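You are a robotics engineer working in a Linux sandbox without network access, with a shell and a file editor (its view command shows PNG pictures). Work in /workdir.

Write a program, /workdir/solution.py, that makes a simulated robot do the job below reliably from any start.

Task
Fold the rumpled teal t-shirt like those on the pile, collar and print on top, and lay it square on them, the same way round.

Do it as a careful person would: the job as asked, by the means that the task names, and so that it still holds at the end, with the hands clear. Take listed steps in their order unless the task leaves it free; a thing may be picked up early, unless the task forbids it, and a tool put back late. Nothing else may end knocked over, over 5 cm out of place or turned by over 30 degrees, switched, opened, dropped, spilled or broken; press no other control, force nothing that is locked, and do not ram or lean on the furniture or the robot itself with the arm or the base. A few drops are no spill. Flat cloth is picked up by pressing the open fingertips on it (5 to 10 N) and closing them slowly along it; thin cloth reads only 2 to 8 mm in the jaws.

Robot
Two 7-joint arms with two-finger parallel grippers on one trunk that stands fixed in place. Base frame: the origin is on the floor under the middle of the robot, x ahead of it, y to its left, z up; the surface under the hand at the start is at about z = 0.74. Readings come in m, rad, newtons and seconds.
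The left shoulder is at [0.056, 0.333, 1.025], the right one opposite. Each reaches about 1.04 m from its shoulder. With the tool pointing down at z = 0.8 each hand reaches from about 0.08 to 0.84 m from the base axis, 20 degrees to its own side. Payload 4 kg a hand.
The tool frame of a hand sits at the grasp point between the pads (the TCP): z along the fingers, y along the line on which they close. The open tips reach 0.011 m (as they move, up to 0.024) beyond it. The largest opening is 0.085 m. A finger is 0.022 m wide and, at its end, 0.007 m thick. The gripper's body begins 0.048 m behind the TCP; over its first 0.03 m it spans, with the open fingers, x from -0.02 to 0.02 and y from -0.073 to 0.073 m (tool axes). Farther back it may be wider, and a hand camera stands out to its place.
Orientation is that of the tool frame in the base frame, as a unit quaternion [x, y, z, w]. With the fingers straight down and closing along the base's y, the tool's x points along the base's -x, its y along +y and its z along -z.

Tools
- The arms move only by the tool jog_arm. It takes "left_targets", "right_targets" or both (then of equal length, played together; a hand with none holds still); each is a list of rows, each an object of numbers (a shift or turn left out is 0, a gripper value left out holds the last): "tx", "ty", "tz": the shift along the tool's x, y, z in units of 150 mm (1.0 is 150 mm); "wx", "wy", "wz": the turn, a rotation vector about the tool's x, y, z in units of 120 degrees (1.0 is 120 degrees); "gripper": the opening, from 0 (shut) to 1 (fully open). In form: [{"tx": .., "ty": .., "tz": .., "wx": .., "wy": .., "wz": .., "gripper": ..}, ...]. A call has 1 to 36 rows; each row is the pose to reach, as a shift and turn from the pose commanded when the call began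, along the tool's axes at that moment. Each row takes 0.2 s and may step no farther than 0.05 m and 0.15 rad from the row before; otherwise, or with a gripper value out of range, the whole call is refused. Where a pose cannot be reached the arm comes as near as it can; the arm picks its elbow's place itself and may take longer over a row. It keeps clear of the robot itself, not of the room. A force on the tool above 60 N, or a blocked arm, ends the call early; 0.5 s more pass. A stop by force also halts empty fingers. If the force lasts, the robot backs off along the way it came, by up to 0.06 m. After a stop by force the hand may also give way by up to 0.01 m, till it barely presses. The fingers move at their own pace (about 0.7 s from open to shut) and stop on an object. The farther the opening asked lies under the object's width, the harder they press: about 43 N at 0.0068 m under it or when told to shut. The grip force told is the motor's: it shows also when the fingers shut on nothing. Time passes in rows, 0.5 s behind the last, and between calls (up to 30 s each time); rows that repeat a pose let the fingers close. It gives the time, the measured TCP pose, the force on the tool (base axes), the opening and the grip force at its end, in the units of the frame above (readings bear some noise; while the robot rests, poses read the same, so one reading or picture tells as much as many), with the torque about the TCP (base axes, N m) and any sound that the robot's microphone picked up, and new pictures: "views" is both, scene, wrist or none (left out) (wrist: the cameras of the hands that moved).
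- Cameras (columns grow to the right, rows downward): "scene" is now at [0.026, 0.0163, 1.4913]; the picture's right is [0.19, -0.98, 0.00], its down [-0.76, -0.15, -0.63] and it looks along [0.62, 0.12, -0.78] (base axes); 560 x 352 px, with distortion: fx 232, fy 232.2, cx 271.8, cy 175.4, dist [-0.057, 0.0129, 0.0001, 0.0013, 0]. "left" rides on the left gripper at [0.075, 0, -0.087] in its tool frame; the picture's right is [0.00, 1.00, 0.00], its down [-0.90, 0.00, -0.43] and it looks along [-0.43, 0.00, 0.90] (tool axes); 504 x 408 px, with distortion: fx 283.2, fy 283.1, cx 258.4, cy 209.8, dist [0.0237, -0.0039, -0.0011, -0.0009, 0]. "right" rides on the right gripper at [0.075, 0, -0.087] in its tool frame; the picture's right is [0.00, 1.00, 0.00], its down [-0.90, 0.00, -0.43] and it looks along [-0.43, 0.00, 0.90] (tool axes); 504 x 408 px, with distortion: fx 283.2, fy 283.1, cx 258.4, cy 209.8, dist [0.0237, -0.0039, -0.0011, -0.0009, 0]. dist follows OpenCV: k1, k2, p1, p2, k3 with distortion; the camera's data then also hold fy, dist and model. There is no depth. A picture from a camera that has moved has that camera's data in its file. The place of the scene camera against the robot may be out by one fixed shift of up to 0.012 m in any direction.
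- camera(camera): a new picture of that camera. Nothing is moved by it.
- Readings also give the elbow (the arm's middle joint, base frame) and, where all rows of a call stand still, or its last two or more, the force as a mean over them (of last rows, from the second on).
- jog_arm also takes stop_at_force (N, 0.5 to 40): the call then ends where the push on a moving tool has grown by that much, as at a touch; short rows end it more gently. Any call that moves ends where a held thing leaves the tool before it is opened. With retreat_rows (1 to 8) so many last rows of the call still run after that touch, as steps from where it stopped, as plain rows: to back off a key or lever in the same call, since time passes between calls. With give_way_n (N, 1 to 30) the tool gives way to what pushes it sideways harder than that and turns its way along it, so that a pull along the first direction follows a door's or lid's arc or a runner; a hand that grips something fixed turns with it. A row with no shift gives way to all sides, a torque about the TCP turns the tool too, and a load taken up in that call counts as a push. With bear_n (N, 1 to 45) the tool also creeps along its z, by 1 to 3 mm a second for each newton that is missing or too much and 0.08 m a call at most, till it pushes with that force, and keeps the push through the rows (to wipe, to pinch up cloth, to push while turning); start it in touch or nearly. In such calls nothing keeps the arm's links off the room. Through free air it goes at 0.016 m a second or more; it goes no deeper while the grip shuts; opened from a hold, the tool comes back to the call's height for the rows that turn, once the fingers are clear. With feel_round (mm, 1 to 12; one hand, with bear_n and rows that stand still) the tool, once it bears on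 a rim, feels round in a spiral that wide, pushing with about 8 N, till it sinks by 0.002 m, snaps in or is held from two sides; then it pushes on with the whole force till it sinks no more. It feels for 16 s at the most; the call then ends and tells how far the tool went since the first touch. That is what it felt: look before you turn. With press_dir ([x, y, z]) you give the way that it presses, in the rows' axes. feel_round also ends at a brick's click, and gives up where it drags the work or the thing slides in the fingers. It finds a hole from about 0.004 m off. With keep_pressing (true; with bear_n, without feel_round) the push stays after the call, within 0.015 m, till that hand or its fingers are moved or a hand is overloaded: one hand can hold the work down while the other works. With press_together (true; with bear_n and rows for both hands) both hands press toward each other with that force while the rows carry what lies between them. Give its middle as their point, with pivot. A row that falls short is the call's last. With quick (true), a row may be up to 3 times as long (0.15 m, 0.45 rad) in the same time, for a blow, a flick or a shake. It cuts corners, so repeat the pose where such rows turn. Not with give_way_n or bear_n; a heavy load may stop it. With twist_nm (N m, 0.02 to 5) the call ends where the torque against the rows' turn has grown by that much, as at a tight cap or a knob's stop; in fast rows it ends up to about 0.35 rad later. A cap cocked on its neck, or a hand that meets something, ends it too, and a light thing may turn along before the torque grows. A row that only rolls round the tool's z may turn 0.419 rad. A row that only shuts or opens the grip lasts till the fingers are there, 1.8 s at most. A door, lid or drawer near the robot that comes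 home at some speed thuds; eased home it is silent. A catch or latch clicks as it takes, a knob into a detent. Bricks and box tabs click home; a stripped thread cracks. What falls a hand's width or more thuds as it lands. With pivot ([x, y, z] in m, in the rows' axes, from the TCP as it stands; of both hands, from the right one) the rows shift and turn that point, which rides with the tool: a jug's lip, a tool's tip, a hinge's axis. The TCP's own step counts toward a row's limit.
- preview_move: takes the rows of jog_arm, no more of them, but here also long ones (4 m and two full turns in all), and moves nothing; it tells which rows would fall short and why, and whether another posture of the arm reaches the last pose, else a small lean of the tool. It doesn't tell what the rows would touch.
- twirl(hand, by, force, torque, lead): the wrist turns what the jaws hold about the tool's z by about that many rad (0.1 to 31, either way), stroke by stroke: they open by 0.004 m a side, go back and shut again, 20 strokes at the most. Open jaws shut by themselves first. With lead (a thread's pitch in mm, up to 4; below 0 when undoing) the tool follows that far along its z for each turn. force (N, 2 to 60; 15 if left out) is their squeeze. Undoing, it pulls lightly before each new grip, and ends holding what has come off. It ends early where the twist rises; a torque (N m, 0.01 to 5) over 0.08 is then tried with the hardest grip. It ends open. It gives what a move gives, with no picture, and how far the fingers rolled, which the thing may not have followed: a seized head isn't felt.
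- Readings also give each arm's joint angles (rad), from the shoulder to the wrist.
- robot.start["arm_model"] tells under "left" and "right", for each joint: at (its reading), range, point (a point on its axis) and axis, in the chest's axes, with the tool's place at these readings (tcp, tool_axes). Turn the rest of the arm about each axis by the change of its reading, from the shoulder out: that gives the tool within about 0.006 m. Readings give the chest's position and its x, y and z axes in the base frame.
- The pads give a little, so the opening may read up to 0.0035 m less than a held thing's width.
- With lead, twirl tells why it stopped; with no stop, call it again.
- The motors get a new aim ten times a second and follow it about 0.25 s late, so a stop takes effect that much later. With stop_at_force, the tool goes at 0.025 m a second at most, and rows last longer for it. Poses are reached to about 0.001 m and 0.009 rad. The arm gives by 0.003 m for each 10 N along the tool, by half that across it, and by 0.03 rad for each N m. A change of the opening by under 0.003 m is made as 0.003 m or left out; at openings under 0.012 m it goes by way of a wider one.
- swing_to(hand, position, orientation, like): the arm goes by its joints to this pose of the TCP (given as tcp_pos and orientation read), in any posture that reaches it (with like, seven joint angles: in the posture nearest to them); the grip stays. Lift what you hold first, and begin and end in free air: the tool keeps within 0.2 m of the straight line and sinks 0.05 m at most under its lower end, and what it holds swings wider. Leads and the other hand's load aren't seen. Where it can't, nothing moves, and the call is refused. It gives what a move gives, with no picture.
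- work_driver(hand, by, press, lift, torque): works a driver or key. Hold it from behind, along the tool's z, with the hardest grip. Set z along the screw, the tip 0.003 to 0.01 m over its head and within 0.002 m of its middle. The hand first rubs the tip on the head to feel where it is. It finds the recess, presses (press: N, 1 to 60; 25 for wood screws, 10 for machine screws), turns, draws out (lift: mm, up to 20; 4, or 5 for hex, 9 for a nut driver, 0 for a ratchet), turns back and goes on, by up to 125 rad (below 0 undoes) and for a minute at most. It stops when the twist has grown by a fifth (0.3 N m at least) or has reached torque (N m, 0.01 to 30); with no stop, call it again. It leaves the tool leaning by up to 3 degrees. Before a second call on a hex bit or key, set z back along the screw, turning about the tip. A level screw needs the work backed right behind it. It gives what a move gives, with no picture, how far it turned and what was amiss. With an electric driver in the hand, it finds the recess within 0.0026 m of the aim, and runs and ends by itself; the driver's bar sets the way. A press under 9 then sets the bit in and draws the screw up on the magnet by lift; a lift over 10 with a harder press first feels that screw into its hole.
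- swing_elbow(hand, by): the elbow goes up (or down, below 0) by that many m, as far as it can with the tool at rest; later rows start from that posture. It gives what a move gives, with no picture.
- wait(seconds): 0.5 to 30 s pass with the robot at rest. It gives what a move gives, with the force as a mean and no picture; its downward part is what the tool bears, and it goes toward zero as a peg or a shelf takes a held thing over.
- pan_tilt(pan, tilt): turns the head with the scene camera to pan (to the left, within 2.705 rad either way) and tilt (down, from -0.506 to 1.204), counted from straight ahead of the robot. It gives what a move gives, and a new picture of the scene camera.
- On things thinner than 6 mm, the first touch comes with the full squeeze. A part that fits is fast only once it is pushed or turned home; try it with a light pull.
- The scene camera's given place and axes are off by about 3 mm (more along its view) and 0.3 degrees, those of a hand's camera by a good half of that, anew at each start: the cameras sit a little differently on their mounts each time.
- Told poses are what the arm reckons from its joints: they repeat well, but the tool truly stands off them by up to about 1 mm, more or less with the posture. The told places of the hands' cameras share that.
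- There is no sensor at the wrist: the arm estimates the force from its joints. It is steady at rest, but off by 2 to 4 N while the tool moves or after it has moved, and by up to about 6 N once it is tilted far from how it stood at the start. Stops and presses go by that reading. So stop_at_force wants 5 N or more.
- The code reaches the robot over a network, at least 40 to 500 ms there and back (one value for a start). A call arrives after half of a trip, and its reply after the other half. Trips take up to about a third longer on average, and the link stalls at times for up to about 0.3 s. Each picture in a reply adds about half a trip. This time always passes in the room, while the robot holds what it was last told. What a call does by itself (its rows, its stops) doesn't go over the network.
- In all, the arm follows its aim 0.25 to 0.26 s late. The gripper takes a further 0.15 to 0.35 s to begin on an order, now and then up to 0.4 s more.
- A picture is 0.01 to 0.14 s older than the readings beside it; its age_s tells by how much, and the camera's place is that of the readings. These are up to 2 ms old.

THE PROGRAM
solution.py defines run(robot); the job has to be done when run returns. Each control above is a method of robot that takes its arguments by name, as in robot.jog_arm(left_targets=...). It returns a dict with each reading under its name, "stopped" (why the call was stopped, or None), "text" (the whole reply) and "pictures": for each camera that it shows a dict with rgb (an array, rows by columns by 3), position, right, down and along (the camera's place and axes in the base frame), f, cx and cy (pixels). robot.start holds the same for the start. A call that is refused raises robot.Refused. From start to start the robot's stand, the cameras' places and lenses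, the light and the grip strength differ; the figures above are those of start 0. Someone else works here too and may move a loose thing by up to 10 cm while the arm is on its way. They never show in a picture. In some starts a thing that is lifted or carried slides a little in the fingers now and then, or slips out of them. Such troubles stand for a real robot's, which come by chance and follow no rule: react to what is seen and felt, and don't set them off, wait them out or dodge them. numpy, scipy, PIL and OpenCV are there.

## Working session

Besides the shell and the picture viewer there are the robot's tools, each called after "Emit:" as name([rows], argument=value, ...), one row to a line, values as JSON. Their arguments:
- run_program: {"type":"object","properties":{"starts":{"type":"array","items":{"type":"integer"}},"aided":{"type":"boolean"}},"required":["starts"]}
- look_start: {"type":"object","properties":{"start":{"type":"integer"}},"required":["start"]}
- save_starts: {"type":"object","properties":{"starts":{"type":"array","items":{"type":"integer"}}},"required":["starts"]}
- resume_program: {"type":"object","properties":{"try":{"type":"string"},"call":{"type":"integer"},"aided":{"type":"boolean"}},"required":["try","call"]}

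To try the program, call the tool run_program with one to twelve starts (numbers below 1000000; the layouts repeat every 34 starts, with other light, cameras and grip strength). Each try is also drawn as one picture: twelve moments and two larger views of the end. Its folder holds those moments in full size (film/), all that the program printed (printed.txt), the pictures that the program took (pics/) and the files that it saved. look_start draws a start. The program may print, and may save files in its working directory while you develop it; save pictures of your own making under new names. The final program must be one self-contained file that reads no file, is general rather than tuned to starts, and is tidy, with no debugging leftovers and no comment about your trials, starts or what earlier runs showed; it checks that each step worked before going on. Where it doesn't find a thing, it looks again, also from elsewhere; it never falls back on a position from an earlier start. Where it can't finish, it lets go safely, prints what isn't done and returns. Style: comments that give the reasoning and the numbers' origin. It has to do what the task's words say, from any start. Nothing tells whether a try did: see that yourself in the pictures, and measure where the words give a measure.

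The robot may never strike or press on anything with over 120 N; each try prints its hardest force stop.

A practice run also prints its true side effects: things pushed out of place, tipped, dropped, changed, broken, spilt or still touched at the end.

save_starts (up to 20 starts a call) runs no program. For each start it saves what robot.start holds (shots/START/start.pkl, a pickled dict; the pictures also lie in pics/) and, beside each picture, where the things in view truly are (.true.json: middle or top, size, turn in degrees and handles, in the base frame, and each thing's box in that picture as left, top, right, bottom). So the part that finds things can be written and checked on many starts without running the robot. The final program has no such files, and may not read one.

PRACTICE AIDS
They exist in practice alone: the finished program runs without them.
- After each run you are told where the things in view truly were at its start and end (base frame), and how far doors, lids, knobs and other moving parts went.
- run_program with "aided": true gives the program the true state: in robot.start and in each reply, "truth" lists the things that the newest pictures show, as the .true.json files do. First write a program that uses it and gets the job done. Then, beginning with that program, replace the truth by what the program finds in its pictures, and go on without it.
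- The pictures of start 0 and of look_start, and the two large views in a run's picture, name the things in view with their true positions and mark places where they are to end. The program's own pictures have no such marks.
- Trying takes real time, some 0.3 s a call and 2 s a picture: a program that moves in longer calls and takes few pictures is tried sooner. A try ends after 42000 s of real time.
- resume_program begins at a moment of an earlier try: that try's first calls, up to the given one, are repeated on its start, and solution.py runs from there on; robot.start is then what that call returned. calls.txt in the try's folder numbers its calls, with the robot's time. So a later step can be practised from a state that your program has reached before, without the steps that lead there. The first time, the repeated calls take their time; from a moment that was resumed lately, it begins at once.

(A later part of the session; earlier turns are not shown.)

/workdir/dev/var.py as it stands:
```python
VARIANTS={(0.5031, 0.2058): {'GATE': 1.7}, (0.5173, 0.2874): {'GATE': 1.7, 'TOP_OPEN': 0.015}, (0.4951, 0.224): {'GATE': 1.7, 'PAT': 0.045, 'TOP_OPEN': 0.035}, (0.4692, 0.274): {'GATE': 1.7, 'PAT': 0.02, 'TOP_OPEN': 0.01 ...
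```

```bash
cd /workdir; ls; ls dev | head -80; wc -l dev/core.py dev/work.py dev/dbg.py dev/var.py dev/x3.py
```

```text
dev
pics
runs
shots
solution.py
start0
a1.py
a2.py
a3.py
a4.py
cal.py
cam.py
cloth.py
core.py
dbg.py
e1.py
e2.py
e3.py
elb.py
feat.py
heaps.pkl
j.py
j2.py
j3.py
j4.py
jit.py
kin.py
lib0.py
m0.png
m1.png
m2.png
mkheap.py
mkvar.py
mock.py
ms.py
off.py
offc.py
old
p1.py
p2.py
p3.py
p4.py
p5.py
p6.py
prof.py
run.py
sh.py
t.png
t1.png
v1.py
v2.py
v3.py
v4.py
v5.py
v6.py
v7.py
v8.py
var.py
work.py
x1.py
x2.py
x3.py
x4.py
  442 dev/core.py
  546 dev/work.py
  105 dev/dbg.py
    1 dev/var.py
   35 dev/x3.py
 1129 total
```

```bash
cd /workdir/dev; cat core.py
```

```text
import math

import cv2
import numpy as np
from scipy import ndimage, stats
from scipy.spatial.transform import Rotation

HANDS = ("left", "right")
SIDE = {"left": 1, "right": -1}
OTHER = {"left": "right", "right": "left"}
SHOULDER = {h: np.array([0.056, 0.333 * SIDE[h], 1.025]) for h in HANDS}
UPPER_ARM, FOREARM, HAND = 0.421, 0.314, 0.3095   # between the joints of the arm model
SHUT_TIP = 0.0247                                 # shut fingertips beyond the TCP
FULL_OPEN = 0.085
PINCH_OPEN = 0.045


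class Upset(Exception):
    """A step did not go as planned; the work is taken up again from a new look."""


class Missed(Upset):
    """A pinch came to nothing, with no harm done: it can be tried again."""


class Lost(Upset):
    """The shirt is not on the table's free part."""


class Unfit(Upset):
    """Seen from nearer by, the shirt does not lie well enough to go on folding it."""


def unit(v):
    v = np.asarray(v, float)
    return v / max(np.linalg.norm(v), 1e-9)


def heading(v):
    return math.atan2(v[1], v[0])


def along(angle):
    return np.array([math.cos(angle), math.sin(angle)])


def wrap(angle, period=2 * math.pi):
    return (angle + period / 2) % period - period / 2


def turn(rotvec):
    return Rotation.from_rotvec(rotvec).as_matrix()


# ---------------------------------------------------------------- moving

def tip_length(opening):
    """How far the tips stand beyond the TCP: they swing on links 0.057 m long."""
    return 0.011 + 0.0571 * (math.sqrt(1 - ((opening / 2 - 0.0051) / 0.0571) ** 2) - 0.7556)


def comfortable(arm, fingers, longest):
    """Whether an arm from shoulder to wrist, elbow up, is short of its stretch, its fold and its
    wrist's stop (which lies at 2.04 rad)."""
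    span, radial = np.linalg.norm(arm), unit(arm[:2])
    if not 0.28 < span < longest:
        return False
    dip = math.acos((span ** 2 + FOREARM ** 2 - UPPER_ARM ** 2) / (2 * span * FOREARM))
    rise = math.atan2(arm[2], arm[:2] @ radial) - dip
    return np.append(radial * math.cos(rise), math.sin(rise)) @ fingers > math.cos(1.85)


def tool_pose(hand, spot):
    """The TCP pose for a spot: (fingertips x, y, z, heading of the hand camera, opening,
    lean toward x, lean toward y). The hand leans further where the arm needs it."""
    tips, length = spot[:3], tip_length(spot[4])
    axes = turn([spot[6], -spot[5], 0]) @ turn([0, 0, spot[3]]) @ np.diag([1., -1., -1.])
    out = tips - SHOULDER[hand]
    hinge = unit(np.cross(axes[:, 2], out))
    most = math.acos(np.clip(unit(out) @ axes[:, 2], -1, 1))
    if np.linalg.norm(out - axes[:, 2] * (HAND + length)) <= 0.28:
        most = -0.6
    # Far out the elbow straightens rather than the wrist, which spins when it comes into line.
    longest = np.clip(np.linalg.norm(out) - 0.32, 0.71, 0.73)

    def fits(angle):
        fingers = turn(hinge * angle) @ axes[:, 2]
        return comfortable(out - fingers * (HAND + length), fingers, longest)

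    if not fits(0):
        low, high = 0., most
        for angle in np.linspace(0, most, 16)[1:]:
            if fits(angle):
                high = angle
                break
            low = angle
        for _ in range(5):
            middle = (low + high) / 2
            low, high = (low, middle) if fits(middle) else (middle, high)
        axes = turn(hinge * high) @ axes
    return tips - axes[:, 2] * length, axes


def spot_to_see(hand, point, height, yaw, grip, lean=(0, 0)):
    """The spot, so high above a point, from which the hand's camera shows the point well clear of
    the fingers: 0.17 rad inward of the tool's axis, where the fingers begin at 0.54 rad."""
    spot = to(point[:2], point[2] + height, yaw, grip, lean)
    for _ in range(8):
        tcp, axes = tool_pose(hand, spot)
        camera, ray = tcp + axes @ [0.075, 0, -0.087], axes @ [-math.sin(0.17), 0, math.cos(0.17)]
        spot[:2] += 0.4 * (point - camera - ray * (point[2] - camera[2]) / min(ray[2], -0.5))[:2]
    return spot


def to(xy=None, z=None, yaw=None, grip=None, lean=None):
    """A waypoint; what is left out stays as it was."""
    xy = (None, None) if xy is None else xy
    lean = (None, None) if lean is None else lean
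    return np.array([xy[0], xy[1], z, yaw, grip, lean[0], lean[1]], float)


class Arms:
    """Turns waypoints of the fingertips into the rows of jog_arm."""

    def __init__(self, robot):
        self.robot = robot
        self.read, self.pictures = dict(robot.start), {}
        self.aim = {h: self.measured(h) for h in HANDS}
        self.spot = {}

    def measured(self, hand):
        return (np.array(self.read[hand + "_tcp_pos"], float),
                Rotation.from_quat(self.read[hand + "_orientation"]).as_matrix())

    def tips(self, hand):
        tcp, axes = self.measured(hand)
        return tcp + axes[:, 2] * tip_length(self.opening(hand))

    def opening(self, hand):
        return min(FULL_OPEN, max(0., self.read[hand + "_opening"]))

    def spot_now(self, hand):
        axes = self.measured(hand)[1]
        lean = unit(axes[:2, 2]) * math.acos(np.clip(-axes[2, 2], -1, 1))
        yaw = heading(turn([lean[1], -lean[0], 0]).T @ axes[:, 0])
        return np.array([*self.tips(hand), yaw, self.opening(hand) * (self.spot[hand][4] > 0.001), *lean])

    def twisted(self, hand):
        """Whether the upper arm or the forearm has rolled far from the posture of swing()."""
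        joints = self.read[hand + "_joint angles"]
        return max(abs(joints[2]), abs(joints[4])) > 1

    def take(self, reply):
        self.read.update(reply)
        self.pictures.update(reply.get("pictures") or {})
        return reply

    def swing(self, hand, spot):
        """Go by the joints into the elbow-up posture whose wrist has room to roll both ways."""
        tcp, axes = tool_pose(hand, spot)
        self.take(self.robot.swing_to(hand=hand, position=tcp.tolist(),
                                      orientation=Rotation.from_matrix(axes).as_quat().tolist(),
                                      like=[0, 0.3, 0, 1.6, 0, 1.25, 0]))
        self.aim[hand], self.spot[hand] = (tcp, axes), spot

    def route(self, ways, pace):
        """The spots of the rows, for hands that pass their waypoints together."""
        rows, here = [], {h: self.spot[h] for h in ways}
        for leg in zip(*ways.values()):
            goal = {h: np.where(np.isnan(w), here[h], w) for h, w in zip(ways, leg)}
            far = max(max(np.linalg.norm((goal[h] - here[h])[:3]), 0.4 * np.abs(goal[h] - here[h])[3:].max())
                      for h in ways)
            shares = np.linspace(0, 1, 2 + int(far / 0.02))
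            spots = lambda share: {h: here[h] + (goal[h] - here[h]) * share for h in ways}
            poses = [{h: tool_pose(h, s) for h, s in spots(share).items()} for share in shares]
            cost = np.cumsum([0] + [max(max(gap(a[h], b[h], pace) for h in ways), 1e-6)
                                    for a, b in zip(poses, poses[1:])])
            count = math.ceil(cost[-1])
            rows += [spots(np.interp(cost[-1] * k / count, cost, shares)) for k in range(1, count + 1)]
            here = goal
        return rows

    def move(self, ways, pace=0.046, views=None, **how):
        """Play waypoints, {hand: [to(...), ...]}. Returns the last reply."""
        rows, last = [], dict(self.aim)
        for spots in self.route(ways, pace):
            poses = {h: tool_pose(h, s) for h, s in spots.items()}
            parts = math.ceil(max(gap(last[h], poses[h], 0.049, 0.148) for h in ways) + 1e-9)
            rows += [{h: (blend(last[h], poses[h], k / parts), spots[h]) for h in ways}
                     for k in range(1, parts + 1)]
            last = poses
        return self.play(rows, views, **how)

    def squeeze(self, hands):
        """Press with 8 N, within what picks up cloth, and shut the fingers by 0.005 m a row meanwhile.
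        The hands sway by a millimetre, as a row that only shuts would halt between the steps."""
        steps = round(max(self.spot[h][4] for h in hands) / 0.0055)
        rows = []
        for k, share in enumerate([1, 1, *np.linspace(1, 0, steps + 1), 0]):
            spots = {h: self.spot[h] * [1, 1, 1, 1, share, 1, 1] for h in hands}
            for spot in spots.values():
                spot[:2] += along(spot[3]) * 0.001 * (k % 2)
            rows.append({h: (tool_pose(h, s), s) for h, s in spots.items()})
        return self.play(rows, "scene", bear_n=8)

    def play(self, rows, views, **how):
        ways = rows[0]
        for first in range(0, len(rows), 36):
            part = rows[first:first + 36]
            call = {h + "_targets": [as_row(self.aim[h], row[h][0], row[h][1][4]) for row in part] for h in ways}
            if views and first + 36 >= len(rows):
                call["views"] = views
            reply = self.take(self.robot.jog_arm(**call, **how))
            short = [h for h in ways if gap(part[-1][h][0], self.measured(h), 0.02, 0.15) > 1]
            for h in ways:
                self.aim[h], self.spot[h] = part[-1][h][0], part[-1][h][1].copy()
                if reply["stopped"] or "bear_n" in how or short:
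                    self.aim[h] = self.measured(h)
                    self.spot[h][:3] = self.tips(h)
            if "stop_at_force" in how and "as much as" in (reply["stopped"] or ""):
                break
            if reply["stopped"] or (short and "bear_n" not in how):
                for h in ways:
                    self.spot[h] = self.spot_now(h)
                raise Upset(reply["stopped"] or f"the {short[0]} arm fell short")
        return reply


def gap(a, b, step, angle=0.138):
    """How many rows lie between two poses."""
    return max(np.linalg.norm(b[0] - a[0]) / step, Rotation.from_matrix(a[1].T @ b[1]).magnitude() / angle)


def blend(a, b, share):
    return a[0] + (b[0] - a[0]) * share, a[1] @ turn(Rotation.from_matrix(a[1].T @ b[1]).as_rotvec() * share)


def as_row(origin, pose, opening):
    shift = origin[1].T @ (pose[0] - origin[0]) / 0.15
    twist = Rotation.from_matrix(origin[1].T @ pose[1]).as_rotvec() / math.radians(120)
    values = [*shift, *twist, np.clip(opening / FULL_OPEN, 0, 1)]
    return dict(zip(("tx", "ty", "tz", "wx", "wy", "wz", "gripper"), map(float, values)))


# ---------------------------------------------------------------- seeing

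CELL = 0.0025                                     # of the plan view; a scene pixel covers about 0.003 m
PLAN = np.stack(np.meshgrid(np.arange(0.05, 1.15, CELL), np.arange(-0.6, 0.85, CELL), indexing="ij"), -1)


def pixels(picture, points):
    """Where points of the base frame fall in a picture; far outside if out of its view."""
    ray = (points - np.asarray(picture["position"])) @ np.array(
        [picture["right"], picture["down"], picture["along"]]).T
    depth = np.maximum(ray[..., 2], 1e-3)
    x, y = ray[..., 0] / depth, ray[..., 1] / depth
    k1, k2, p1, p2, k3 = picture["dist"]
    r2 = np.minimum(x * x + y * y, 3)
    radial = 1 + r2 * (k1 + r2 * (k2 + r2 * k3))
    u = picture["f"] * (x * radial + 2 * p1 * x * y + p2 * (r2 + 2 * x * x)) + picture["cx"]
    v = picture["fy"] * (y * radial + p1 * (r2 + 2 * y * y) + 2 * p2 * x * y) + picture["cy"]
    return np.clip(np.stack([u, v], -1), -3000, 3000).astype(np.float32)


def disc(radius):
    return cv2.getStructuringElement(cv2.MORPH_ELLIPSE, (2 * round(radius) + 1,) * 2)


def morph(mask, kind, metres):
    return cv2.morphologyEx(mask.astype(np.uint8), kind, disc(metres / CELL)) > 0


def teal_pixels(rgb):
    """Against the pale table and walls the cloth has about half as much red as green, and under
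    0.6 of their brightness; shadows and the black fingers keep the table's hue."""
    rgb = cv2.GaussianBlur(rgb.astype(np.float32), (0, 0), 0.7)
    bright = rgb.sum(2)
    rgb = rgb / np.median(rgb[bright > 0.7 * np.percentile(bright, 97)], 0)
    soft = cv2.GaussianBlur(rgb, (0, 0), 1.0)
    core = soft[..., 0] + 0.015 < 0.4 * (soft[..., 1] + soft[..., 2])
    core = cv2.morphologyEx(core.astype(np.uint8), cv2.MORPH_OPEN, disc(1))
    return (cv2.dilate(core, disc(2)) > 0) & (rgb[..., 0] < 0.52)


def level(z):
    return np.dstack([PLAN, np.full(PLAN.shape[:2], z)])


def lay_out(picture, image, points):
    """What an image of a picture's size shows at a grid of points."""
    return cv2.remap(image.astype(np.float32), pixels(picture, points), None, cv2.INTER_LINEAR)


class View:
    """Pictures laid out on a grid of points: cloth, print and what can be seen. Each picture comes
    with a mask of the pixels to leave out, and each point is taken from the nearest camera."""

    def __init__(self, points, *shots):
        self.shots, self.points = shots, points
        teal, nearest = None, np.full(points.shape[:2], np.inf)
        for picture, hidden in shots:
            shown = lay_out(picture, teal_pixels(picture["rgb"]), points) > 0.5
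            distance = np.linalg.norm(points - picture["position"], axis=-1)
            better = (lay_out(picture, ~hidden, points) > 0.5) & (distance < nearest)
            nearest[better] = distance[better]
            teal = shown if teal is None else np.where(better, shown, teal)
        self.seen = np.isfinite(nearest)
        # The print's strokes are under 0.015 m wide, so closing the cloth over them finds them.
        self.cloth = ndimage.binary_fill_holes(morph(teal, cv2.MORPH_CLOSE, 0.0075))
        self.print = morph(self.cloth, cv2.MORPH_ERODE, 0.005) & ~teal & self.seen


class Box:
    """A rectangle on the table: its middle, the way its length runs, its length and its width."""

    def __init__(self, middle, angle, length=0., width=0.):
        self.middle, self.angle, self.length, self.width = np.array(middle), angle, length, width
        self.axes = np.array([along(angle), along(angle + math.pi / 2)])

    def point(self, lengthwise, leftward):
        return self.middle + np.array([lengthwise, leftward]) @ self.axes

    def local(self, points):
        return (points - self.middle) @ self.axes.T

    def corners(self):
        return np.array([self.point(a * self.length / 2, b * self.width / 2)
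                         for a, b in ((1, 1), (1, -1), (-1, -1), (-1, 1))])

    def mask(self, margin=0.):
        return (np.abs(self.local(PLAN)) < np.array([self.length, self.width]) / 2 + margin).all(-1)


def box_across(left, right):
    return Box((left + right) / 2, heading(left - right) - math.pi / 2, 0, np.linalg.norm(left - right))


def box_round(mask, angle):
    """The tightest rectangle round a mask whose length runs about along the angle."""
    points = PLAN[mask].astype(np.float32)
    box = Box((0, 0), angle + wrap(math.radians(cv2.minAreaRect(points)[2]) - angle, math.pi / 2))
    low, high = box.local(points).min(0), box.local(points).max(0)
    return Box(box.point(*(low + high) / 2), box.angle, *(high - low + CELL / 2))


def largest(mask):
    labels, count = ndimage.label(mask)
    if not count:
        return mask
    return labels == 1 + np.argmax(np.bincount(labels.ravel())[1:])


def area(mask):
    return mask.sum() * CELL ** 2


def within(point, radius):
    return np.linalg.norm(PLAN - point, axis=-1) < radius


def solid_points(mask):
    points = PLAN[morph(mask, cv2.MORPH_OPEN, CELL)]
    if len(points) < 20:
        raise Missed("there is no cloth where a corner should be")
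    return points


def tip_of(mask, direction):
    """The outermost point of a mask along a direction, and the way its corner points."""
    points = solid_points(mask)
    reach = points @ unit(direction)
    outer = points[reach > reach.max() - 0.004]
    tip = outer[np.argmin(np.linalg.norm(outer - outer.mean(0), axis=1))]
    return tip, unit(tip - points[np.linalg.norm(points - tip, axis=1) < 0.05].mean(0))


def farthest(mask, middle):
    """The point of a mask that is farthest from a middle, and the way to it."""
    points = solid_points(mask)
    tip = points[np.argmax(np.linalg.norm(points - middle, axis=1))]
    return tip, unit(tip - middle)


def lettering(view, mask):
    """The points of the print on a piece of cloth, or None where none shows."""
    marks = view.print & mask
    marks &= largest(morph(marks, cv2.MORPH_DILATE, 0.025))
    return PLAN[marks] if area(marks) > 0.0001 else None


def slant(letters, frame):
    """How far the lines of print climb along a frame for each metre to its left."""
    lengthwise, leftward = np.linalg.eigh(np.cov(frame.local(letters).T))[1][:, 1]
    return math.tan(math.atan2(lengthwise, leftward))


def reach_of(mask, frame, stations, side):
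    """How far a mask reaches to the left (1) or right (-1) of a frame at stations along it."""
    local = frame.local(PLAN[mask])
    return np.array([(side * local[np.abs(local[:, 0] - s) < 0.004, 1]).max(initial=0) for s in stations])


def edge_of(mask, frame, first, last, side):
    """The straight line through that stretch of the outline, as its distance from the frame's
    middle and its heading, and how far the outline commonly strays from it."""
    stations = np.linspace(first, last, 21)
    reach = reach_of(mask, frame, stations, side)
    slope, offset = stats.theilslopes(reach, stations, method="joint")[:2]
    stray = np.percentile(np.abs(reach - offset - slope * stations), 80)
    return offset, frame.angle + side * math.atan(slope), stray


def table_edge(view, picture, start, axis, sign, stretch):
    """The first long straight step in brightness met on the way out from a point on the table."""
    grey = np.log(5 + lay_out(picture, picture["rgb"].mean(2), view.points))
    step = np.abs(np.roll(grey, 2, axis) - np.roll(grey, -2, axis))
    bare = morph(view.seen & ~morph(view.cloth, cv2.MORPH_DILATE, 0.01), cv2.MORPH_ERODE, 0.01)
    bare &= np.abs(PLAN[..., 1 - axis] - start[1 - axis]) < stretch
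    profile = np.ma.median(np.ma.array(step, mask=~bare), axis=1 - axis).filled(0) * (bare.sum(1 - axis) > 30)
    places = PLAN[:, 0, 0] if axis == 0 else PLAN[0, :, 1]
    profile[(places - start[axis]) * sign < 0.1] = 0
    # The floor is a third darker than the table or more; shadows make steps of a few per cent.
    steps = np.flatnonzero(profile > 0.15)
    if not len(steps):
        raise Upset("the table's edge is not to be seen")
    first = steps[0] if sign > 0 else steps[-1]
    return places[np.argmax(profile * (np.abs(places - places[first]) < 0.015))]


def height_of(first, second, points, lowest):
    """The height of a patterned level surface over the points: that at which two pictures, taken
    from different places, show the same there."""
    def likeness(z):
        grid = np.dstack([points[None], np.full((1, len(points)), z)])
        a, b = (lay_out(p, cv2.GaussianBlur(p["rgb"][..., 0], (0, 0), 1.5), grid)[0] for p in (first, second))
        return np.corrcoef(a, b)[0, 1]

    heights = lowest + np.arange(0, 0.15, 0.002)
    scores = np.nan_to_num([likeness(z) for z in heights])
    if scores.max() < 0.7:
        raise Upset("the print on the pile is not to be seen")
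    return heights[np.argmax(scores)]
```

```bash
cd /workdir/dev; sed -n 1,290p work.py
```

```text
# ---------------------------------------------------------------- the job

INSET = 0.02                                      # of a pinch from the cloth's edge: a finger's width
HANG = 0.71                                       # height at which a shirt, two piles long, hangs free
BODY = 1.6                                        # a spread shirt's width over a folded one's
DEEPER = 0.015
TAPER = 0.05
LINE = -0.01
SHORT = 0.025
END = 0.02
LEAN = 0.7
FORWARD = 0.006
GATE = 1.
PAT = 0.03
TOP_OPEN = 0.033
APART = 0.55
WIDE = 0.165
DROP = 0.06
UNDER = 0.02
FINISH = 0.
SHOULDERS = 1


class Job:
    def __init__(self, robot):
        self.robot, self.arms = robot, Arms(robot)
        self.table = 0.74
        self.pile = None
        self.collar = None                        # the way it heads, where the shirt was laid down so
        self.halved = self.stacked = False
        self.shaken = 0                           # how often it has hung by its shoulders since the hem

    # ---- looking

    def shot(self, camera):
        """A camera's latest picture, and the pixels in which the robot may hide things."""
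        picture = self.arms.pictures[camera]
        hidden = np.zeros(picture["rgb"].shape[:2], np.uint8)
        if camera != "scene":
            tcp, axes = self.arms.measured(camera)
            hidden[int(pixels(picture, tcp + axes @ [0.013, 0, SHUT_TIP + 0.003])[1]):] = 1
            return picture, hidden > 0
        for hand in HANDS:
            tcp, axes = self.arms.measured(hand)
            chain = [SHOULDER[hand], np.array(self.arms.read[hand + "_elbow"]), tcp - axes[:, 2] * HAND,
                     tcp - axes[:, 2] * 0.1, tcp + axes @ [0.07, 0, -0.11], tcp - axes[:, 2] * 0.03]
            for point in np.vstack([np.linspace(a, b, 12) for a, b in zip(chain, chain[1:])]):
                depth = (point - picture["position"]) @ picture["along"]
                if depth > 0.1:
                    cv2.circle(hidden, tuple(map(int, pixels(picture, point))), int(picture["f"] * 0.07 / depth), 1, -1)
        return picture, hidden > 0

    def view(self, *cameras, above=0.005):
        """The table's top as the cameras' latest pictures show it, with the pile left out."""
        shots = [self.shot(camera) for camera in cameras]
        view = View(level(self.table + above), *shots)
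        covered = np.zeros(PLAN.shape[:2], np.uint8)
        for picture, _ in shots:
            eye, foot = np.array(picture["position"]), self.pile.corners()
            top = eye[:2] + (foot - eye[:2]) * (eye[2] - self.table - above) / max(eye[2] - self.pile_top, 0.05)
            cells = ((np.vstack([foot, top]) - PLAN[0, 0]) / CELL)[:, ::-1].astype(np.int32)
            cv2.fillConvexPoly(covered, cv2.convexHull(cells), 1)
        # The scene camera's place may be out by 0.012 m, which slanting rays make twice as much.
        covered = morph(covered, cv2.MORPH_DILATE, 0.025 if "scene" in cameras else 0.015)
        # What hangs over the table's edge cannot be pinched, and the hands keep off the wall behind.
        covered |= (PLAN[..., 0] < self.near + 0.01) | (PLAN[..., 0] > self.near + 0.7) | (PLAN[..., 1] < self.right + 0.01)
        view.cloth &= ~covered
        view.seen &= ~covered
        return view

    def shirt(self, view):
        mask = largest(morph(view.cloth, cv2.MORPH_OPEN, 0.005))
        if area(mask) < 0.004:
            raise Lost("the shirt is not to be seen on the table")
        return view.cloth & morph(mask, cv2.MORPH_DILATE, 0.01)

    def check_unmoved(self, before, points):
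        """The arms can hide cloth but not add any: new cloth near the points means that it was moved."""
        fresh = self.view("scene").cloth & before.seen & ~morph(before.cloth, cv2.MORPH_DILATE, 0.015)
        fresh &= np.any([within(point, 0.3) for point in points], axis=0)
        if area(fresh) > 0.002:
            raise Missed("the shirt has been moved")

    def overlook(self, middle, angle, yaw, grip):
        """Both hand cameras' view of the table from 0.5 m up, which is true to about 0.003 m."""
        points = {h: np.append(middle + along(angle) * SIDE[h] * 0.15, self.table) for h in HANDS}
        self.arms.move({h: [spot_to_see(h, points[h], 0.4, yaw, grip)] for h in HANDS}, views="both")
        return self.view(*HANDS)

    def park(self, hand):
        return to((0.42, 0.42 * SIDE[hand]), self.table + 0.3, 0, PINCH_OPEN, (0, 0))

    def survey(self, pan):
        """Find the table's free part, its height, and the pile."""
        arms = self.arms
        for hand in HANDS:
            arms.swing(hand, to((0.48, 0.3 * SIDE[hand]), self.table + 0.28, 0, FULL_OPEN, (0, 0)))
        arms.take(self.robot.pan_tilt(pan=pan, tilt=0.95))
        arms.move({"left": [to((0.7, 0.2), 1.2, grip=PINCH_OPEN)], "right": [self.park("right")]}, views="scene")
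        view = View(level(self.table), self.shot("scene"))
        labels, count = ndimage.label(view.cloth)
        blobs = sorted((labels == k for k in range(1, count + 1)), key=area)[-2:]
        if len(blobs) < 2 or area(blobs[0]) < 0.01:
            raise Upset("the shirt and the pile are not both to be seen")
        # The pile is the one that fills its rectangle, as far as the arms let it be seen.
        heap, pile = sorted(blobs, key=lambda m: area(m & view.seen) / area(box_round(m, 0).mask(CELL) & view.seen))
        middle, picture = PLAN[heap].mean(0), arms.pictures["scene"]
        self.near = table_edge(view, picture, middle, 0, -1, 0.25)
        self.right = table_edge(view, picture, (self.near + 0.12, middle[1]), 1, -1, 0.1)
        self.table = self.touch("right", (self.near + 0.15, self.right + 0.08), self.table + 0.02)
        rough = box_round(pile, 0)
        aside, above = (self.look_at_pile(rough, leftward, 0)[0] for leftward in (-0.2, -0.02))
        self.pile_top = height_of(aside, above, PLAN[rough.mask(-0.07)], self.table)
        self.measure_pile(rough)
        self.mid = (self.right + self.pile.middle[1] - self.pile.width / 2) / 2

    def touch(self, hand, xy, above):
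        """The height of what lies under xy, felt with the fingertips."""
        self.arms.move({hand: [to(xy, above + 0.1), to(z=above)]})
        if not self.arms.move({hand: [to(z=above - 0.07)]}, pace=0.005, stop_at_force=5)["stopped"]:
            raise Upset("felt no table where it should be")
        height = self.arms.tips(hand)[2]
        self.arms.move({hand: [to(z=height + 0.1)]})
        return height

    def look_at_pile(self, pile, leftward=0., yaw=math.pi / 2):
        """From 0.55 m up, by default with the picture's long side along the pile."""
        spot = spot_to_see("left", np.append(pile.point(-0.04, leftward), self.table), 0.46, yaw, 0)
        self.arms.move({"left": [spot], "right": [self.park("right")]}, views="both")
        return self.shot("left")

    def measure_pile(self, rough):
        """The top shirt's outline and print. Its rounded edges are widest some 0.005 m under its top."""
        view = View(level(self.pile_top - 0.005), self.look_at_pile(rough))
        mask = largest(morph(view.cloth & view.seen & rough.mask(0.04), cv2.MORPH_OPEN, 0.005))
        letters = lettering(view, morph(mask, cv2.MORPH_ERODE, 0.02))
        if letters is None:
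            raise Upset("the print on the pile is not to be seen")
        self.pile = box_round(mask, 0)
        self.print_to_fold = self.pile.length / 2 + self.pile.local(letters.mean(0))[0]
        self.print_points = len(letters)

    # ---- handling

    def close_on(self, points, surface):
        """Press the open tips on the cloth at {hand: xy} and close them along it."""
        arms = self.arms
        for hand in points:
            arms.aim[hand] = arms.measured(hand)
        arms.move({h: [to(xy, surface + 0.045), to(z=surface + 0.007)] for h, xy in points.items()})
        arms.squeeze(list(points))
        for hand in points:
            if not self.holds(hand):
                raise Missed(f"the {hand} fingers closed on nothing")

    def holds(self, hand):
        return self.arms.spot[hand][4] < 0.001 < self.arms.opening(hand)

    def take_corner(self, hand, choose, radii=(0.06,), above=0.005):
        """Pinch the corner that choose(view) gives as (tip, the way it points), with a closer look
        for each radius that it is sought in. The other hand stays as it is."""
        for tries_left in (2, 1, 0):
            try:
                before = self.view("scene")
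                tip, out = choose(self.view("scene", above=above))
                for radius in radii:
                    yaw = self.corner_yaw(hand, tip, out)
                    spot = spot_to_see(hand, np.append(tip, self.table), 0.08 + 1.5 * radius, yaw, PINCH_OPEN)
                    self.arms.move({hand: [spot]}, views="both")
                    self.check_unmoved(before, [tip])
                    view = self.view(hand)
                    tip, way = tip_of(view.cloth & view.seen & within(tip, radius), out)
                self.close_on({hand: tip - unit(way + out) * INSET}, self.table)
                return self.check_unmoved(before, [tip])
            except Missed:
                if not tries_left:
                    raise
                self.let_go([hand])

    def corner_yaw(self, hand, tip, out):
        """The fingers close across the corner; but where the hand has to lean, across the arm, so
        that both tips still come down on the table."""
        arm = tip - SHOULDER[hand][:2]
        if np.linalg.norm(arm) > 0.7:
            return heading(arm)
        return wrap(heading(out) - 0.2 * SIDE[hand], math.pi) + 0.2 * SIDE[hand]

    def pick_up(self, points, yaw):
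        """Pinch a point with each hand. Returns their distance."""
        before = self.view("scene")
        self.arms.move({h: [to(xy, self.table + 0.12, yaw, lean=(0, 0))] for h, xy in points.items()}, views="scene")
        self.check_unmoved(before, points.values())
        self.close_on(points, self.table)
        self.check_unmoved(before, points.values())
        return np.linalg.norm(points["left"] - points["right"])

    def let_go(self, hands, park=True):
        """Open, wait for the fingers, back off along them, and look from the parking places."""
        ways = {}
        for hand in hands:
            here, back = self.arms.spot[hand][:3], -self.arms.aim[hand][1][:, 2]
            steps = [here + back * distance for distance in (0.002, 0.004, 0.006, 0.008, 0.07)]
            ways[hand] = [to(p[:2], p[2], grip=0.03) for p in steps] + [to(z=steps[-1][2] + 0.07)] + [self.park(hand)] * park
        self.arms.move(ways, views="scene")

    def pair(self, middle, angle, span, z, yaw=None):
        """Waypoints for both hands, `span` apart on a line that heads for the left one."""
        return {h: to(middle + along(angle) * SIDE[h] * span / 2, z, yaw) for h in HANDS}

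    def carry(self, *pairs, **how):
        reply = self.arms.move({h: [pair[h] for pair in pairs] for h in HANDS}, **how)
        if not all(map(self.holds, HANDS)):
            raise Upset("the shirt has slipped from a hand")
        return reply

    def span(self):
        return np.linalg.norm(self.arms.tips("left") - self.arms.tips("right"))

    def stretch(self, middle, angle, z, yaw, least, most):
        """Lift by both hands and draw them apart till the cloth is taut. The stop lies well over the
        force's error of 4 N, and the knit gives by 0.03 m under it, so the hands ease off by that."""
        self.carry(self.pair(middle, angle, min(least, self.span()), z, yaw))
        if not self.carry(self.pair(middle, angle, most, z), pace=0.005, stop_at_force=7, views="scene")["stopped"]:
            return most
        span = self.span() - 0.03
        self.carry(self.pair(middle, angle, span, z), views="scene")
        return span

    # ---- spreading

    def chest(self, view):
        """The tip of the lobe that bears the print, as the collar lies just beyond the lettering."""
        mask = self.shirt(view)
        letters = lettering(view, mask)
        if letters is not None:
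            return farthest(mask & within(letters.mean(0), 0.09), PLAN[mask].mean(0))
        return farthest(mask, PLAN[mask].mean(0)) if self.collar is None else tip_of(mask, along(self.collar))

    def take_chest(self):
        """Pinch the shirt near its collar. Returns the hand that has it."""
        tip = self.chest(self.view("scene", above=0.025))[0]
        if self.halved:
            return self.take_top(tip, self.table + 0.005)
        hand = "left" if tip[1] > 0.02 else "right"
        self.take_corner(hand, self.chest, (0.09, 0.03), above=0.025)
        return hand

    def take_top(self, xy, surface):
        """Pinch the upper layers alone of a folded shirt, with the fingers less far apart."""
        self.arms.move({"left": [to(xy, surface + 0.13, 0, TOP_OPEN, (0, 0))]})
        self.close_on({"left": xy}, surface)
        self.arms.move({"left": [to(z=surface + 0.33)]})
        return "left"

    def trail(self, hand):
        """Let the shirt hang from one hand, then draw it out so that its lowest corner lies alone."""
        side, free = SIDE[hand], OTHER[hand]
        way = [to(z=min(self.arms.spot[hand][2] + 0.15, self.table + HANG)),
               to((0.55, self.mid - 0.19 * side), self.table + HANG, 0, lean=(0, 0)),
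               to((0.55, self.mid + 0.29 * side), self.table + 0.29)]
        self.arms.move({hand: way, free: [self.park(free)] * 3}, views="scene")
        if not self.holds(hand):
            raise Upset("the shirt has slipped from the hand")

    def corner_toward(self, direction):
        return lambda view: tip_of(self.shirt(view), direction)

    def take_hem(self, upper):
        """From the chest in one hand to one corner of the hem in each."""
        lower = OTHER[upper]
        skew = -0.26 * SIDE[lower]
        end = np.array([self.near + 0.08, self.mid - 0.04 * SIDE[lower]])
        other_corner = self.corner_toward(along(skew + 0.45 * SIDE[lower]))
        afresh = True
        for _ in range(5):
            # Hung by its chest, a shirt's lowest point is a corner of the hem.
            if afresh:
                self.trail(upper)
            self.take_corner(lower, self.corner_toward((0, SIDE[lower])) if afresh else other_corner)
            # Hung by chest and corner, its lowest point is the hem's other corner: lay it down so.
            span = self.stretch(end + along(skew) * 0.48, skew + math.pi / 2, self.table + 0.48, 0, 0.44, 0.72)
            self.carry(self.pair(end, skew + math.pi / 2, span, self.table + 0.06), views="scene")
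            ahead, aside = Box(self.arms.tips(lower)[:2], skew).local(other_corner(self.view("scene"))[0])
            # A corner that lies more toward the chest than ahead belongs to a sleeve. One that lies much
            # closer than the hem is wide tells that the hand has a bunch; it had better take that one.
            apart, of_hem = math.hypot(ahead, aside), abs(aside) < ahead
            if of_hem and APART < apart / (BODY * self.pile.width) < 1.15:
                self.let_go([upper])
                return self.take_corner(upper, other_corner)
```

```bash
cd /workdir/dev; sed -n 290,546p work.py
```

```text
                return self.take_corner(upper, other_corner)
            self.let_go([lower])
            afresh = not (afresh and of_hem)
        raise Upset("the corners of the hem do not come free")

    def print_faces_robot(self, x):
        """Whether the shirt that hangs across the table at x shows a quarter of its print or more."""
        wall = np.dstack([np.full(PLAN.shape[:2], x), PLAN[..., 1], PLAN[..., 0] + 0.4])
        view = View(wall, self.shot("scene"))
        sheet = largest(view.cloth & (np.abs(wall[..., 1] - self.mid) < 0.33) & (wall[..., 2] > self.table + 0.08))
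        return (view.print & sheet).sum() > self.print_points / 4

    def spread(self, upper):
        """Hang the shirt by its hem and lay it down, print up, along the table's depth."""
        self.collar, self.halved, self.stacked, self.shaken = None, False, False, 0
        self.take_hem(upper)
        span = self.stretch(np.array([0.62, self.mid]), math.pi / 2, self.table + HANG, 0, 0.33, 0.52)
        first, last = self.near + 0.68, max(self.near - 0.01, 0.25)
        if self.print_faces_robot(0.62):
            first, last = max(self.near + 0.03, 0.34), self.near + 0.68
        # Going down no faster than along, the hands keep the cloth that is laid from bunching.
        low = max(0.025, HANG - 0.02 - abs(last - first))
        self.carry(self.pair(np.array([first, self.mid]), math.pi / 2, span, self.table + HANG))
        self.carry(self.pair(np.array([last, self.mid]), math.pi / 2, span, self.table + low))
        self.collar = 0 if first > last else math.pi
        self.let_go(HANDS)

    def shoulders(self, view, ahead=None):
        """A Box from one shoulder's pinch to the other's, heading for the collar; None unless the
        shirt lies along the table's depth with its print up and its shoulders out."""
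        mask = self.shirt(view)
        letters = lettering(view, mask)
        if letters is None or len(letters) < 0.4 * self.print_points:
            return None
        middle = letters.mean(0)
        if ahead is None:
            if np.ptp(PLAN[mask][:, 0]) < 1.25 * self.pile.length:
                return None
            ahead = 1 if middle[0] > PLAN[mask].mean(0)[0] else -1
        # A slant of the print may be a turn of the whole or a shear; half of it is taken for each.
        frame = Box(middle, (1 - ahead) * math.pi / 2)
        climb = np.clip(slant(letters, frame), -0.3, 0.3) / 2
        frame, upward = Box(middle, frame.angle - climb), Box(middle, frame.angle - climb + math.pi / 2)
        collar = reach_of(mask, upward, np.linspace(-0.1, 0.1, 21), -1).max()
        ends, wide = [], []
        for side in (1, -1):
            stations = side * np.arange(0.09, WIDE + 0.001, 0.005)
            tops = reach_of(mask, upward, stations, -1)
            high = np.flatnonzero(tops - climb * stations > collar - DROP)
            if not (len(high) and 0.11 < collar < 0.22):
                return None
            ends.append(frame.point(tops[high[-1]] - UNDER, stations[high[-1]]))
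            wide.append(stations[high[-1]])
        return box_across(*ends)

    def shake_out(self, rough):
        """Hang the shirt by its shoulders, drawn taut, and lay it down again the same way round."""
        ahead = 1 if math.cos(rough.angle) > 0 else -1
        line = self.shoulders(self.overlook(rough.point(-0.05, 0), math.pi / 2, 0, PINCH_OPEN), ahead)
        if line is None:
            raise Unfit("the shirt's shoulders do not lie as well as they seemed")
        span = self.pick_up({h: line.point(0, ahead * SIDE[h] * line.width / 2) for h in HANDS}, 0)
        self.shaken += 1
        first, height = (max(self.near + 0.1, 0.36), 0.48) if ahead > 0 else (self.near + 0.68, 0.67)
        span = self.stretch(np.array([min(first, 0.62), self.mid]), math.pi / 2, self.table + height, 0, span, 0.5)
        last = first + (height - 0.02 if ahead > 0 else 0.06 - height)
        self.carry(self.pair(np.array([first, self.mid]), math.pi / 2, span, self.table + height))
        self.carry(self.pair(np.array([last, self.mid]), math.pi / 2, span, self.table + 0.02 + FINISH),
                   self.pair(np.array([last, self.mid]), math.pi / 2, span, self.table + 0.015), pace=0.04)
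        self.let_go(HANDS)

    # ---- folding

    def flat_shirt(self, view, angle=None):
        """A Box as wide as the shirt on the line where it is to be halved, heading for the collar;
        None unless the body lies spread, print up, with its sides straight."""
        mask = self.shirt(view)
        letters = lettering(view, mask)
        if letters is None:
            return None
        middle = letters.mean(0)
        frame = Box(middle, heading(middle - PLAN[mask].mean(0)) if angle is None else angle)
        for _ in range(3):
            # The sleeves end 0.1 m under the print.
            (left, one, stray), (right, two, other) = (edge_of(mask, frame, -0.33, -0.13, side) for side in (1, -1))
            frame = Box(middle, (one + two) / 2)
        # Hanging by the hem's corners has sheared the knit, and its rows run like the lines of print.
        # They also arch, the more so the more the sides draw in toward the hem.
        taper, climb = one - two, slant(letters, frame)
        depth = self.print_to_fold + DEEPER + TAPER * taper
        ends = [frame.point(climb * y - depth, y) for y in (left - taper * depth / 2, taper * depth / 2 - right)]
        line = box_across(*ends)
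        # A lengthwise pleat will be pulled out, but a hem that is turned back could come into the pinch.
        below = reach_of(mask, Box(line.middle, frame.angle + math.pi / 2), (-0.14, 0, 0.14), 1).min()
        spread = 0.78 < line.width / (BODY * self.pile.width) < 1.15 and below > 0.19 and max(stray, other) < 0.012
        even = abs(taper) < 0.25 * GATE and abs(climb) < 0.25 * GATE and abs(left - right) < 0.1 * GATE
        return line if spread and even else None

    def half_shirt(self, view, angle):
        """A Box in the middle of the cross fold, heading for the collar and as long as the halved
        shirt; None unless that fold is straight, level with the print and as far under it as it should be."""
        mask = self.shirt(view)
        letters = lettering(view, mask)
        if letters is None:
            return None
        middle = letters.mean(0)
        for _ in range(2):
            below, across, stray = edge_of(mask, Box(middle, angle + math.pi / 2), -0.17, 0.17, 1)
            angle = across - math.pi / 2
        extra = below - self.print_to_fold
        half = Box(middle - along(angle) * below, angle, self.pile.length + extra)
        climb = slant(letters, half)
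        return half if abs(extra - 0.004) < 0.018 * GATE and abs(climb) < 0.12 * GATE and stray < 0.012 else None

    def halve(self, rough):
        """Lift the shirt by the two ends of the cross fold and lay it down again, so that the lower
        half trails under the upper one. It ends with its collar to the left."""
        turned = 1 if math.cos(rough.angle) > 0 else -1
        view = self.overlook(rough.point(0.05, 0), rough.angle + turned * math.pi / 2, wrap(rough.angle - math.pi / 2), PINCH_OPEN)
        line = self.flat_shirt(view, rough.angle)
        if line is None:
            raise Unfit("the shirt is not spread as well as it seemed")
        yaw, across = wrap(line.angle - math.pi / 2), (1 + turned) * math.pi / 2
        span = self.pick_up({h: line.point(0, turned * SIDE[h] * (line.width / 2 - INSET)) for h in HANDS}, yaw)
        high = self.table + self.pile.length + 0.04
        taut = max(span, BODY * self.pile.width - 2 * INSET) + 0.012
        span = self.stretch(line.middle, yaw + across, high - 0.03, yaw, span, taut)
        # The hand nearer to the robot has to stay out of the other arm's way.
        goal = Box((max(self.near + 0.24, 0.5), self.mid - 0.19 + 0.06 * turned), math.pi / 2 - 0.17 * turned)
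        start, last = goal.point(self.pile.length + 0.07, 0), goal.angle - math.pi / 2

        def hands(place, yaw, z, lean):
            pair = self.pair(place, yaw + across, span, z, yaw)
            pair["right"][5:] = along(yaw + math.pi / 2) * lean
            return pair

        self.carry(*[hands(line.middle + (start - line.middle) * s, yaw + (last - yaw) * s, high, 0.45 * s)
                     for s in np.linspace(0, 1, 7)[1:]])
        self.carry(hands(goal.middle, last, self.table + 0.02, 0.3), pace=0.035)
        self.collar, self.halved = goal.angle, True
        self.let_go(HANDS)

    def stack(self, rough):
        """Hang the halved shirt by its right side fold and take it to the pile."""
        # The pile is measured anew, as someone may have moved it meanwhile.
        self.measure_pile(self.pile)
        pile = self.pile
        view = self.overlook(rough.point(pile.length / 2, -0.03), rough.angle, rough.angle, 0.06)
        half = self.half_shirt(view, rough.angle)
        if half is None:
            raise Unfit("the shirt is not halved as well as it seemed")
        # The upper pinch must take both the shoulder and the hem, which is shorter where that is longer.
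        side = 0.004 - pile.width / 2
        top = reach_of(self.shirt(view), Box(half.middle, half.angle + math.pi / 2), [side], -1)[0]
        ends = {"left": min(top - 0.035, pile.length - 0.062 - abs(half.length - pile.length)), "right": 0.022}
        span = self.pick_up({h: half.point(end, side) for h, end in ends.items()}, half.angle) + 0.008
        between = sum(ends.values()) / 2
        self.collar, self.halved = None, False
        self.lay_on_pile(half.point(between, side), half.angle, span, between - half.length / 2 + FORWARD)

    def lay_on_pile(self, middle, angle, span, lengthwise):
        """Laid leftward onto the pile, the hanging shirt's lower end becomes the left flap; on the
        way back the body covers it and the right flap trails under."""
        arms, pile = self.arms, self.pile

        def hands(place, angle, z, left=(0, 0), right=0., twist=0.):
            pair = self.pair(place, angle, span, z, angle)
            pair["left"][5:] = left
            pair["right"][3] += twist
            pair["right"][5:] = along(angle + twist + math.pi / 2) * right
            return pair

        def over(leftward, height, *leans):
            return hands(pile.point(lengthwise, leftward), pile.angle, self.pile_top + height, *leans)

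        high, aloft = 0.52, np.array([0.56, self.mid + 0.03])
        line, turn_at = 1.5 * pile.width + LINE, pile.width / 2 - SHORT
        self.carry(hands(middle, angle, self.table + 0.03), hands(aloft, angle, self.pile_top + high))
        self.carry(*[hands(aloft, angle + (pile.angle - angle) * s, self.pile_top + high, (0.6 * s, 0), 0.9 * s, 0.26 * s)
                     for s in np.linspace(0, 1, 7)[1:]], over(line - high, high, (0.6, 0), 1.2, 0.26), pace=0.04)
        arms.take(self.robot.wait(seconds=1))
        self.carry(over(turn_at, line - turn_at, (0.25, 0.45), 1.2, 0.26),
                   over(turn_at, line - pile.width / 2, (0.25, 0.45), 1.2, 0.26), pace=0.028)
        self.carry(over(END - pile.width / 2, 0.022, (0, LEAN), LEAN), pace=0.028)
        self.stacked = True
        self.let_go(HANDS, park=False)
        arms.move({"left": [to(z=self.table + 0.35, lean=(0, 0))], "right": [to((0.4, self.mid - 0.05), self.table + 0.25)]})

    def pat_down(self):
        """Press the left fold flat, which the laying has left standing as a loop."""
        arms, pile = self.arms, self.pile
        for lengthwise in (0.09, -0.02, -0.11):
            xy = pile.point(lengthwise, pile.width / 2 - PAT)
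            arms.move({"left": [to(xy, self.pile_top + 0.09, pile.angle - math.pi / 2, 0.07, (0, 0.3)), to(z=self.pile_top + 0.045)]})
            arms.move({"left": [to(z=self.pile_top)]}, pace=0.005, stop_at_force=8)
            arms.move({"left": [to(z=self.pile_top + 0.09)]})

    def lies_square(self):
        """Whether the print lies where the pile's does, and no edge stands out over the pile's."""
        pile = self.pile
        view = View(level(self.pile_top + 0.015), self.look_at_pile(pile))
        mask = largest(view.cloth & view.seen & pile.mask(0.2))
        letters = lettering(view, morph(mask, cv2.MORPH_ERODE, 0.02))
        if letters is None or len(letters) < 0.7 * self.print_points:
            return False
        outline = pile.local(PLAN[mask])
        over = np.abs(outline).max(0) - np.array([pile.length, pile.width]) / 2
        shift = pile.local(letters.mean(0)) - (self.print_to_fold - pile.length / 2, 0)
        climb = slant(letters, pile)
        return over.max() < 0.022 and np.abs(shift).max() < 0.02 and abs(climb) < 0.12

    def put_down(self):
        """Lay whatever hangs from the hands on the table, drawn out, and let go of it."""
        arms = self.arms
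        held = [h for h in HANDS if self.holds(h) and arms.spot[h][2] > self.table + 0.1]
        if held:
            hand, self.collar, self.halved = max(held, key=arms.opening), None, False
            # Side by side over the table's middle, the arms are out of each other's way.
            ways = self.pair(np.array([0.5, self.mid]), math.pi / 2, 0.3, self.table + 0.5, 0)
            for h in HANDS:
                ways[h][4:] = 0 if h == hand else PINCH_OPEN, 0, 0
            arms.move({h: [to(z=arms.spot[h][2] + 0.03, grip=ways[h][4]), ways[h]] for h in HANDS})
            self.trail(hand)
            arms.move({hand: [to((self.near + 0.15, self.mid + 0.2 * SIDE[hand]), self.table + 0.05)]})
        self.let_go(HANDS, park=False)

    def next_step(self):
        """Look how the shirt lies and take it one step further. Returns whether the job is done."""
        for hand in reversed(HANDS):
            if self.arms.twisted(hand):
                self.arms.swing(hand, self.park(hand))
        self.arms.move({h: [self.park(h)] for h in HANDS}, views="scene")
        try:
            if self.stacked:
                raise Lost("the shirt lies on the pile, but not neatly")
            view = self.view("scene")
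            half = self.half_shirt(view, self.collar) if self.halved else None
            line = None if self.halved or self.shaken < SHOULDERS else self.flat_shirt(view)
            points = None if self.halved or line or self.shaken > 1 else self.shoulders(view)
        except Lost:
            self.spread(self.take_top(self.pile.point(0.09, 0), self.pile_top + 0.02))
            return False
        try:
            if half:
                self.stack(half)
                self.pat_down()
                return self.lies_square()
            if line:
                self.halve(line)
                return False
            if points:
                self.shake_out(points)
                return False
        except Unfit:
            self.arms.move({h: [self.park(h)] for h in HANDS}, views="scene")
        self.spread(self.take_chest())
        return False
```

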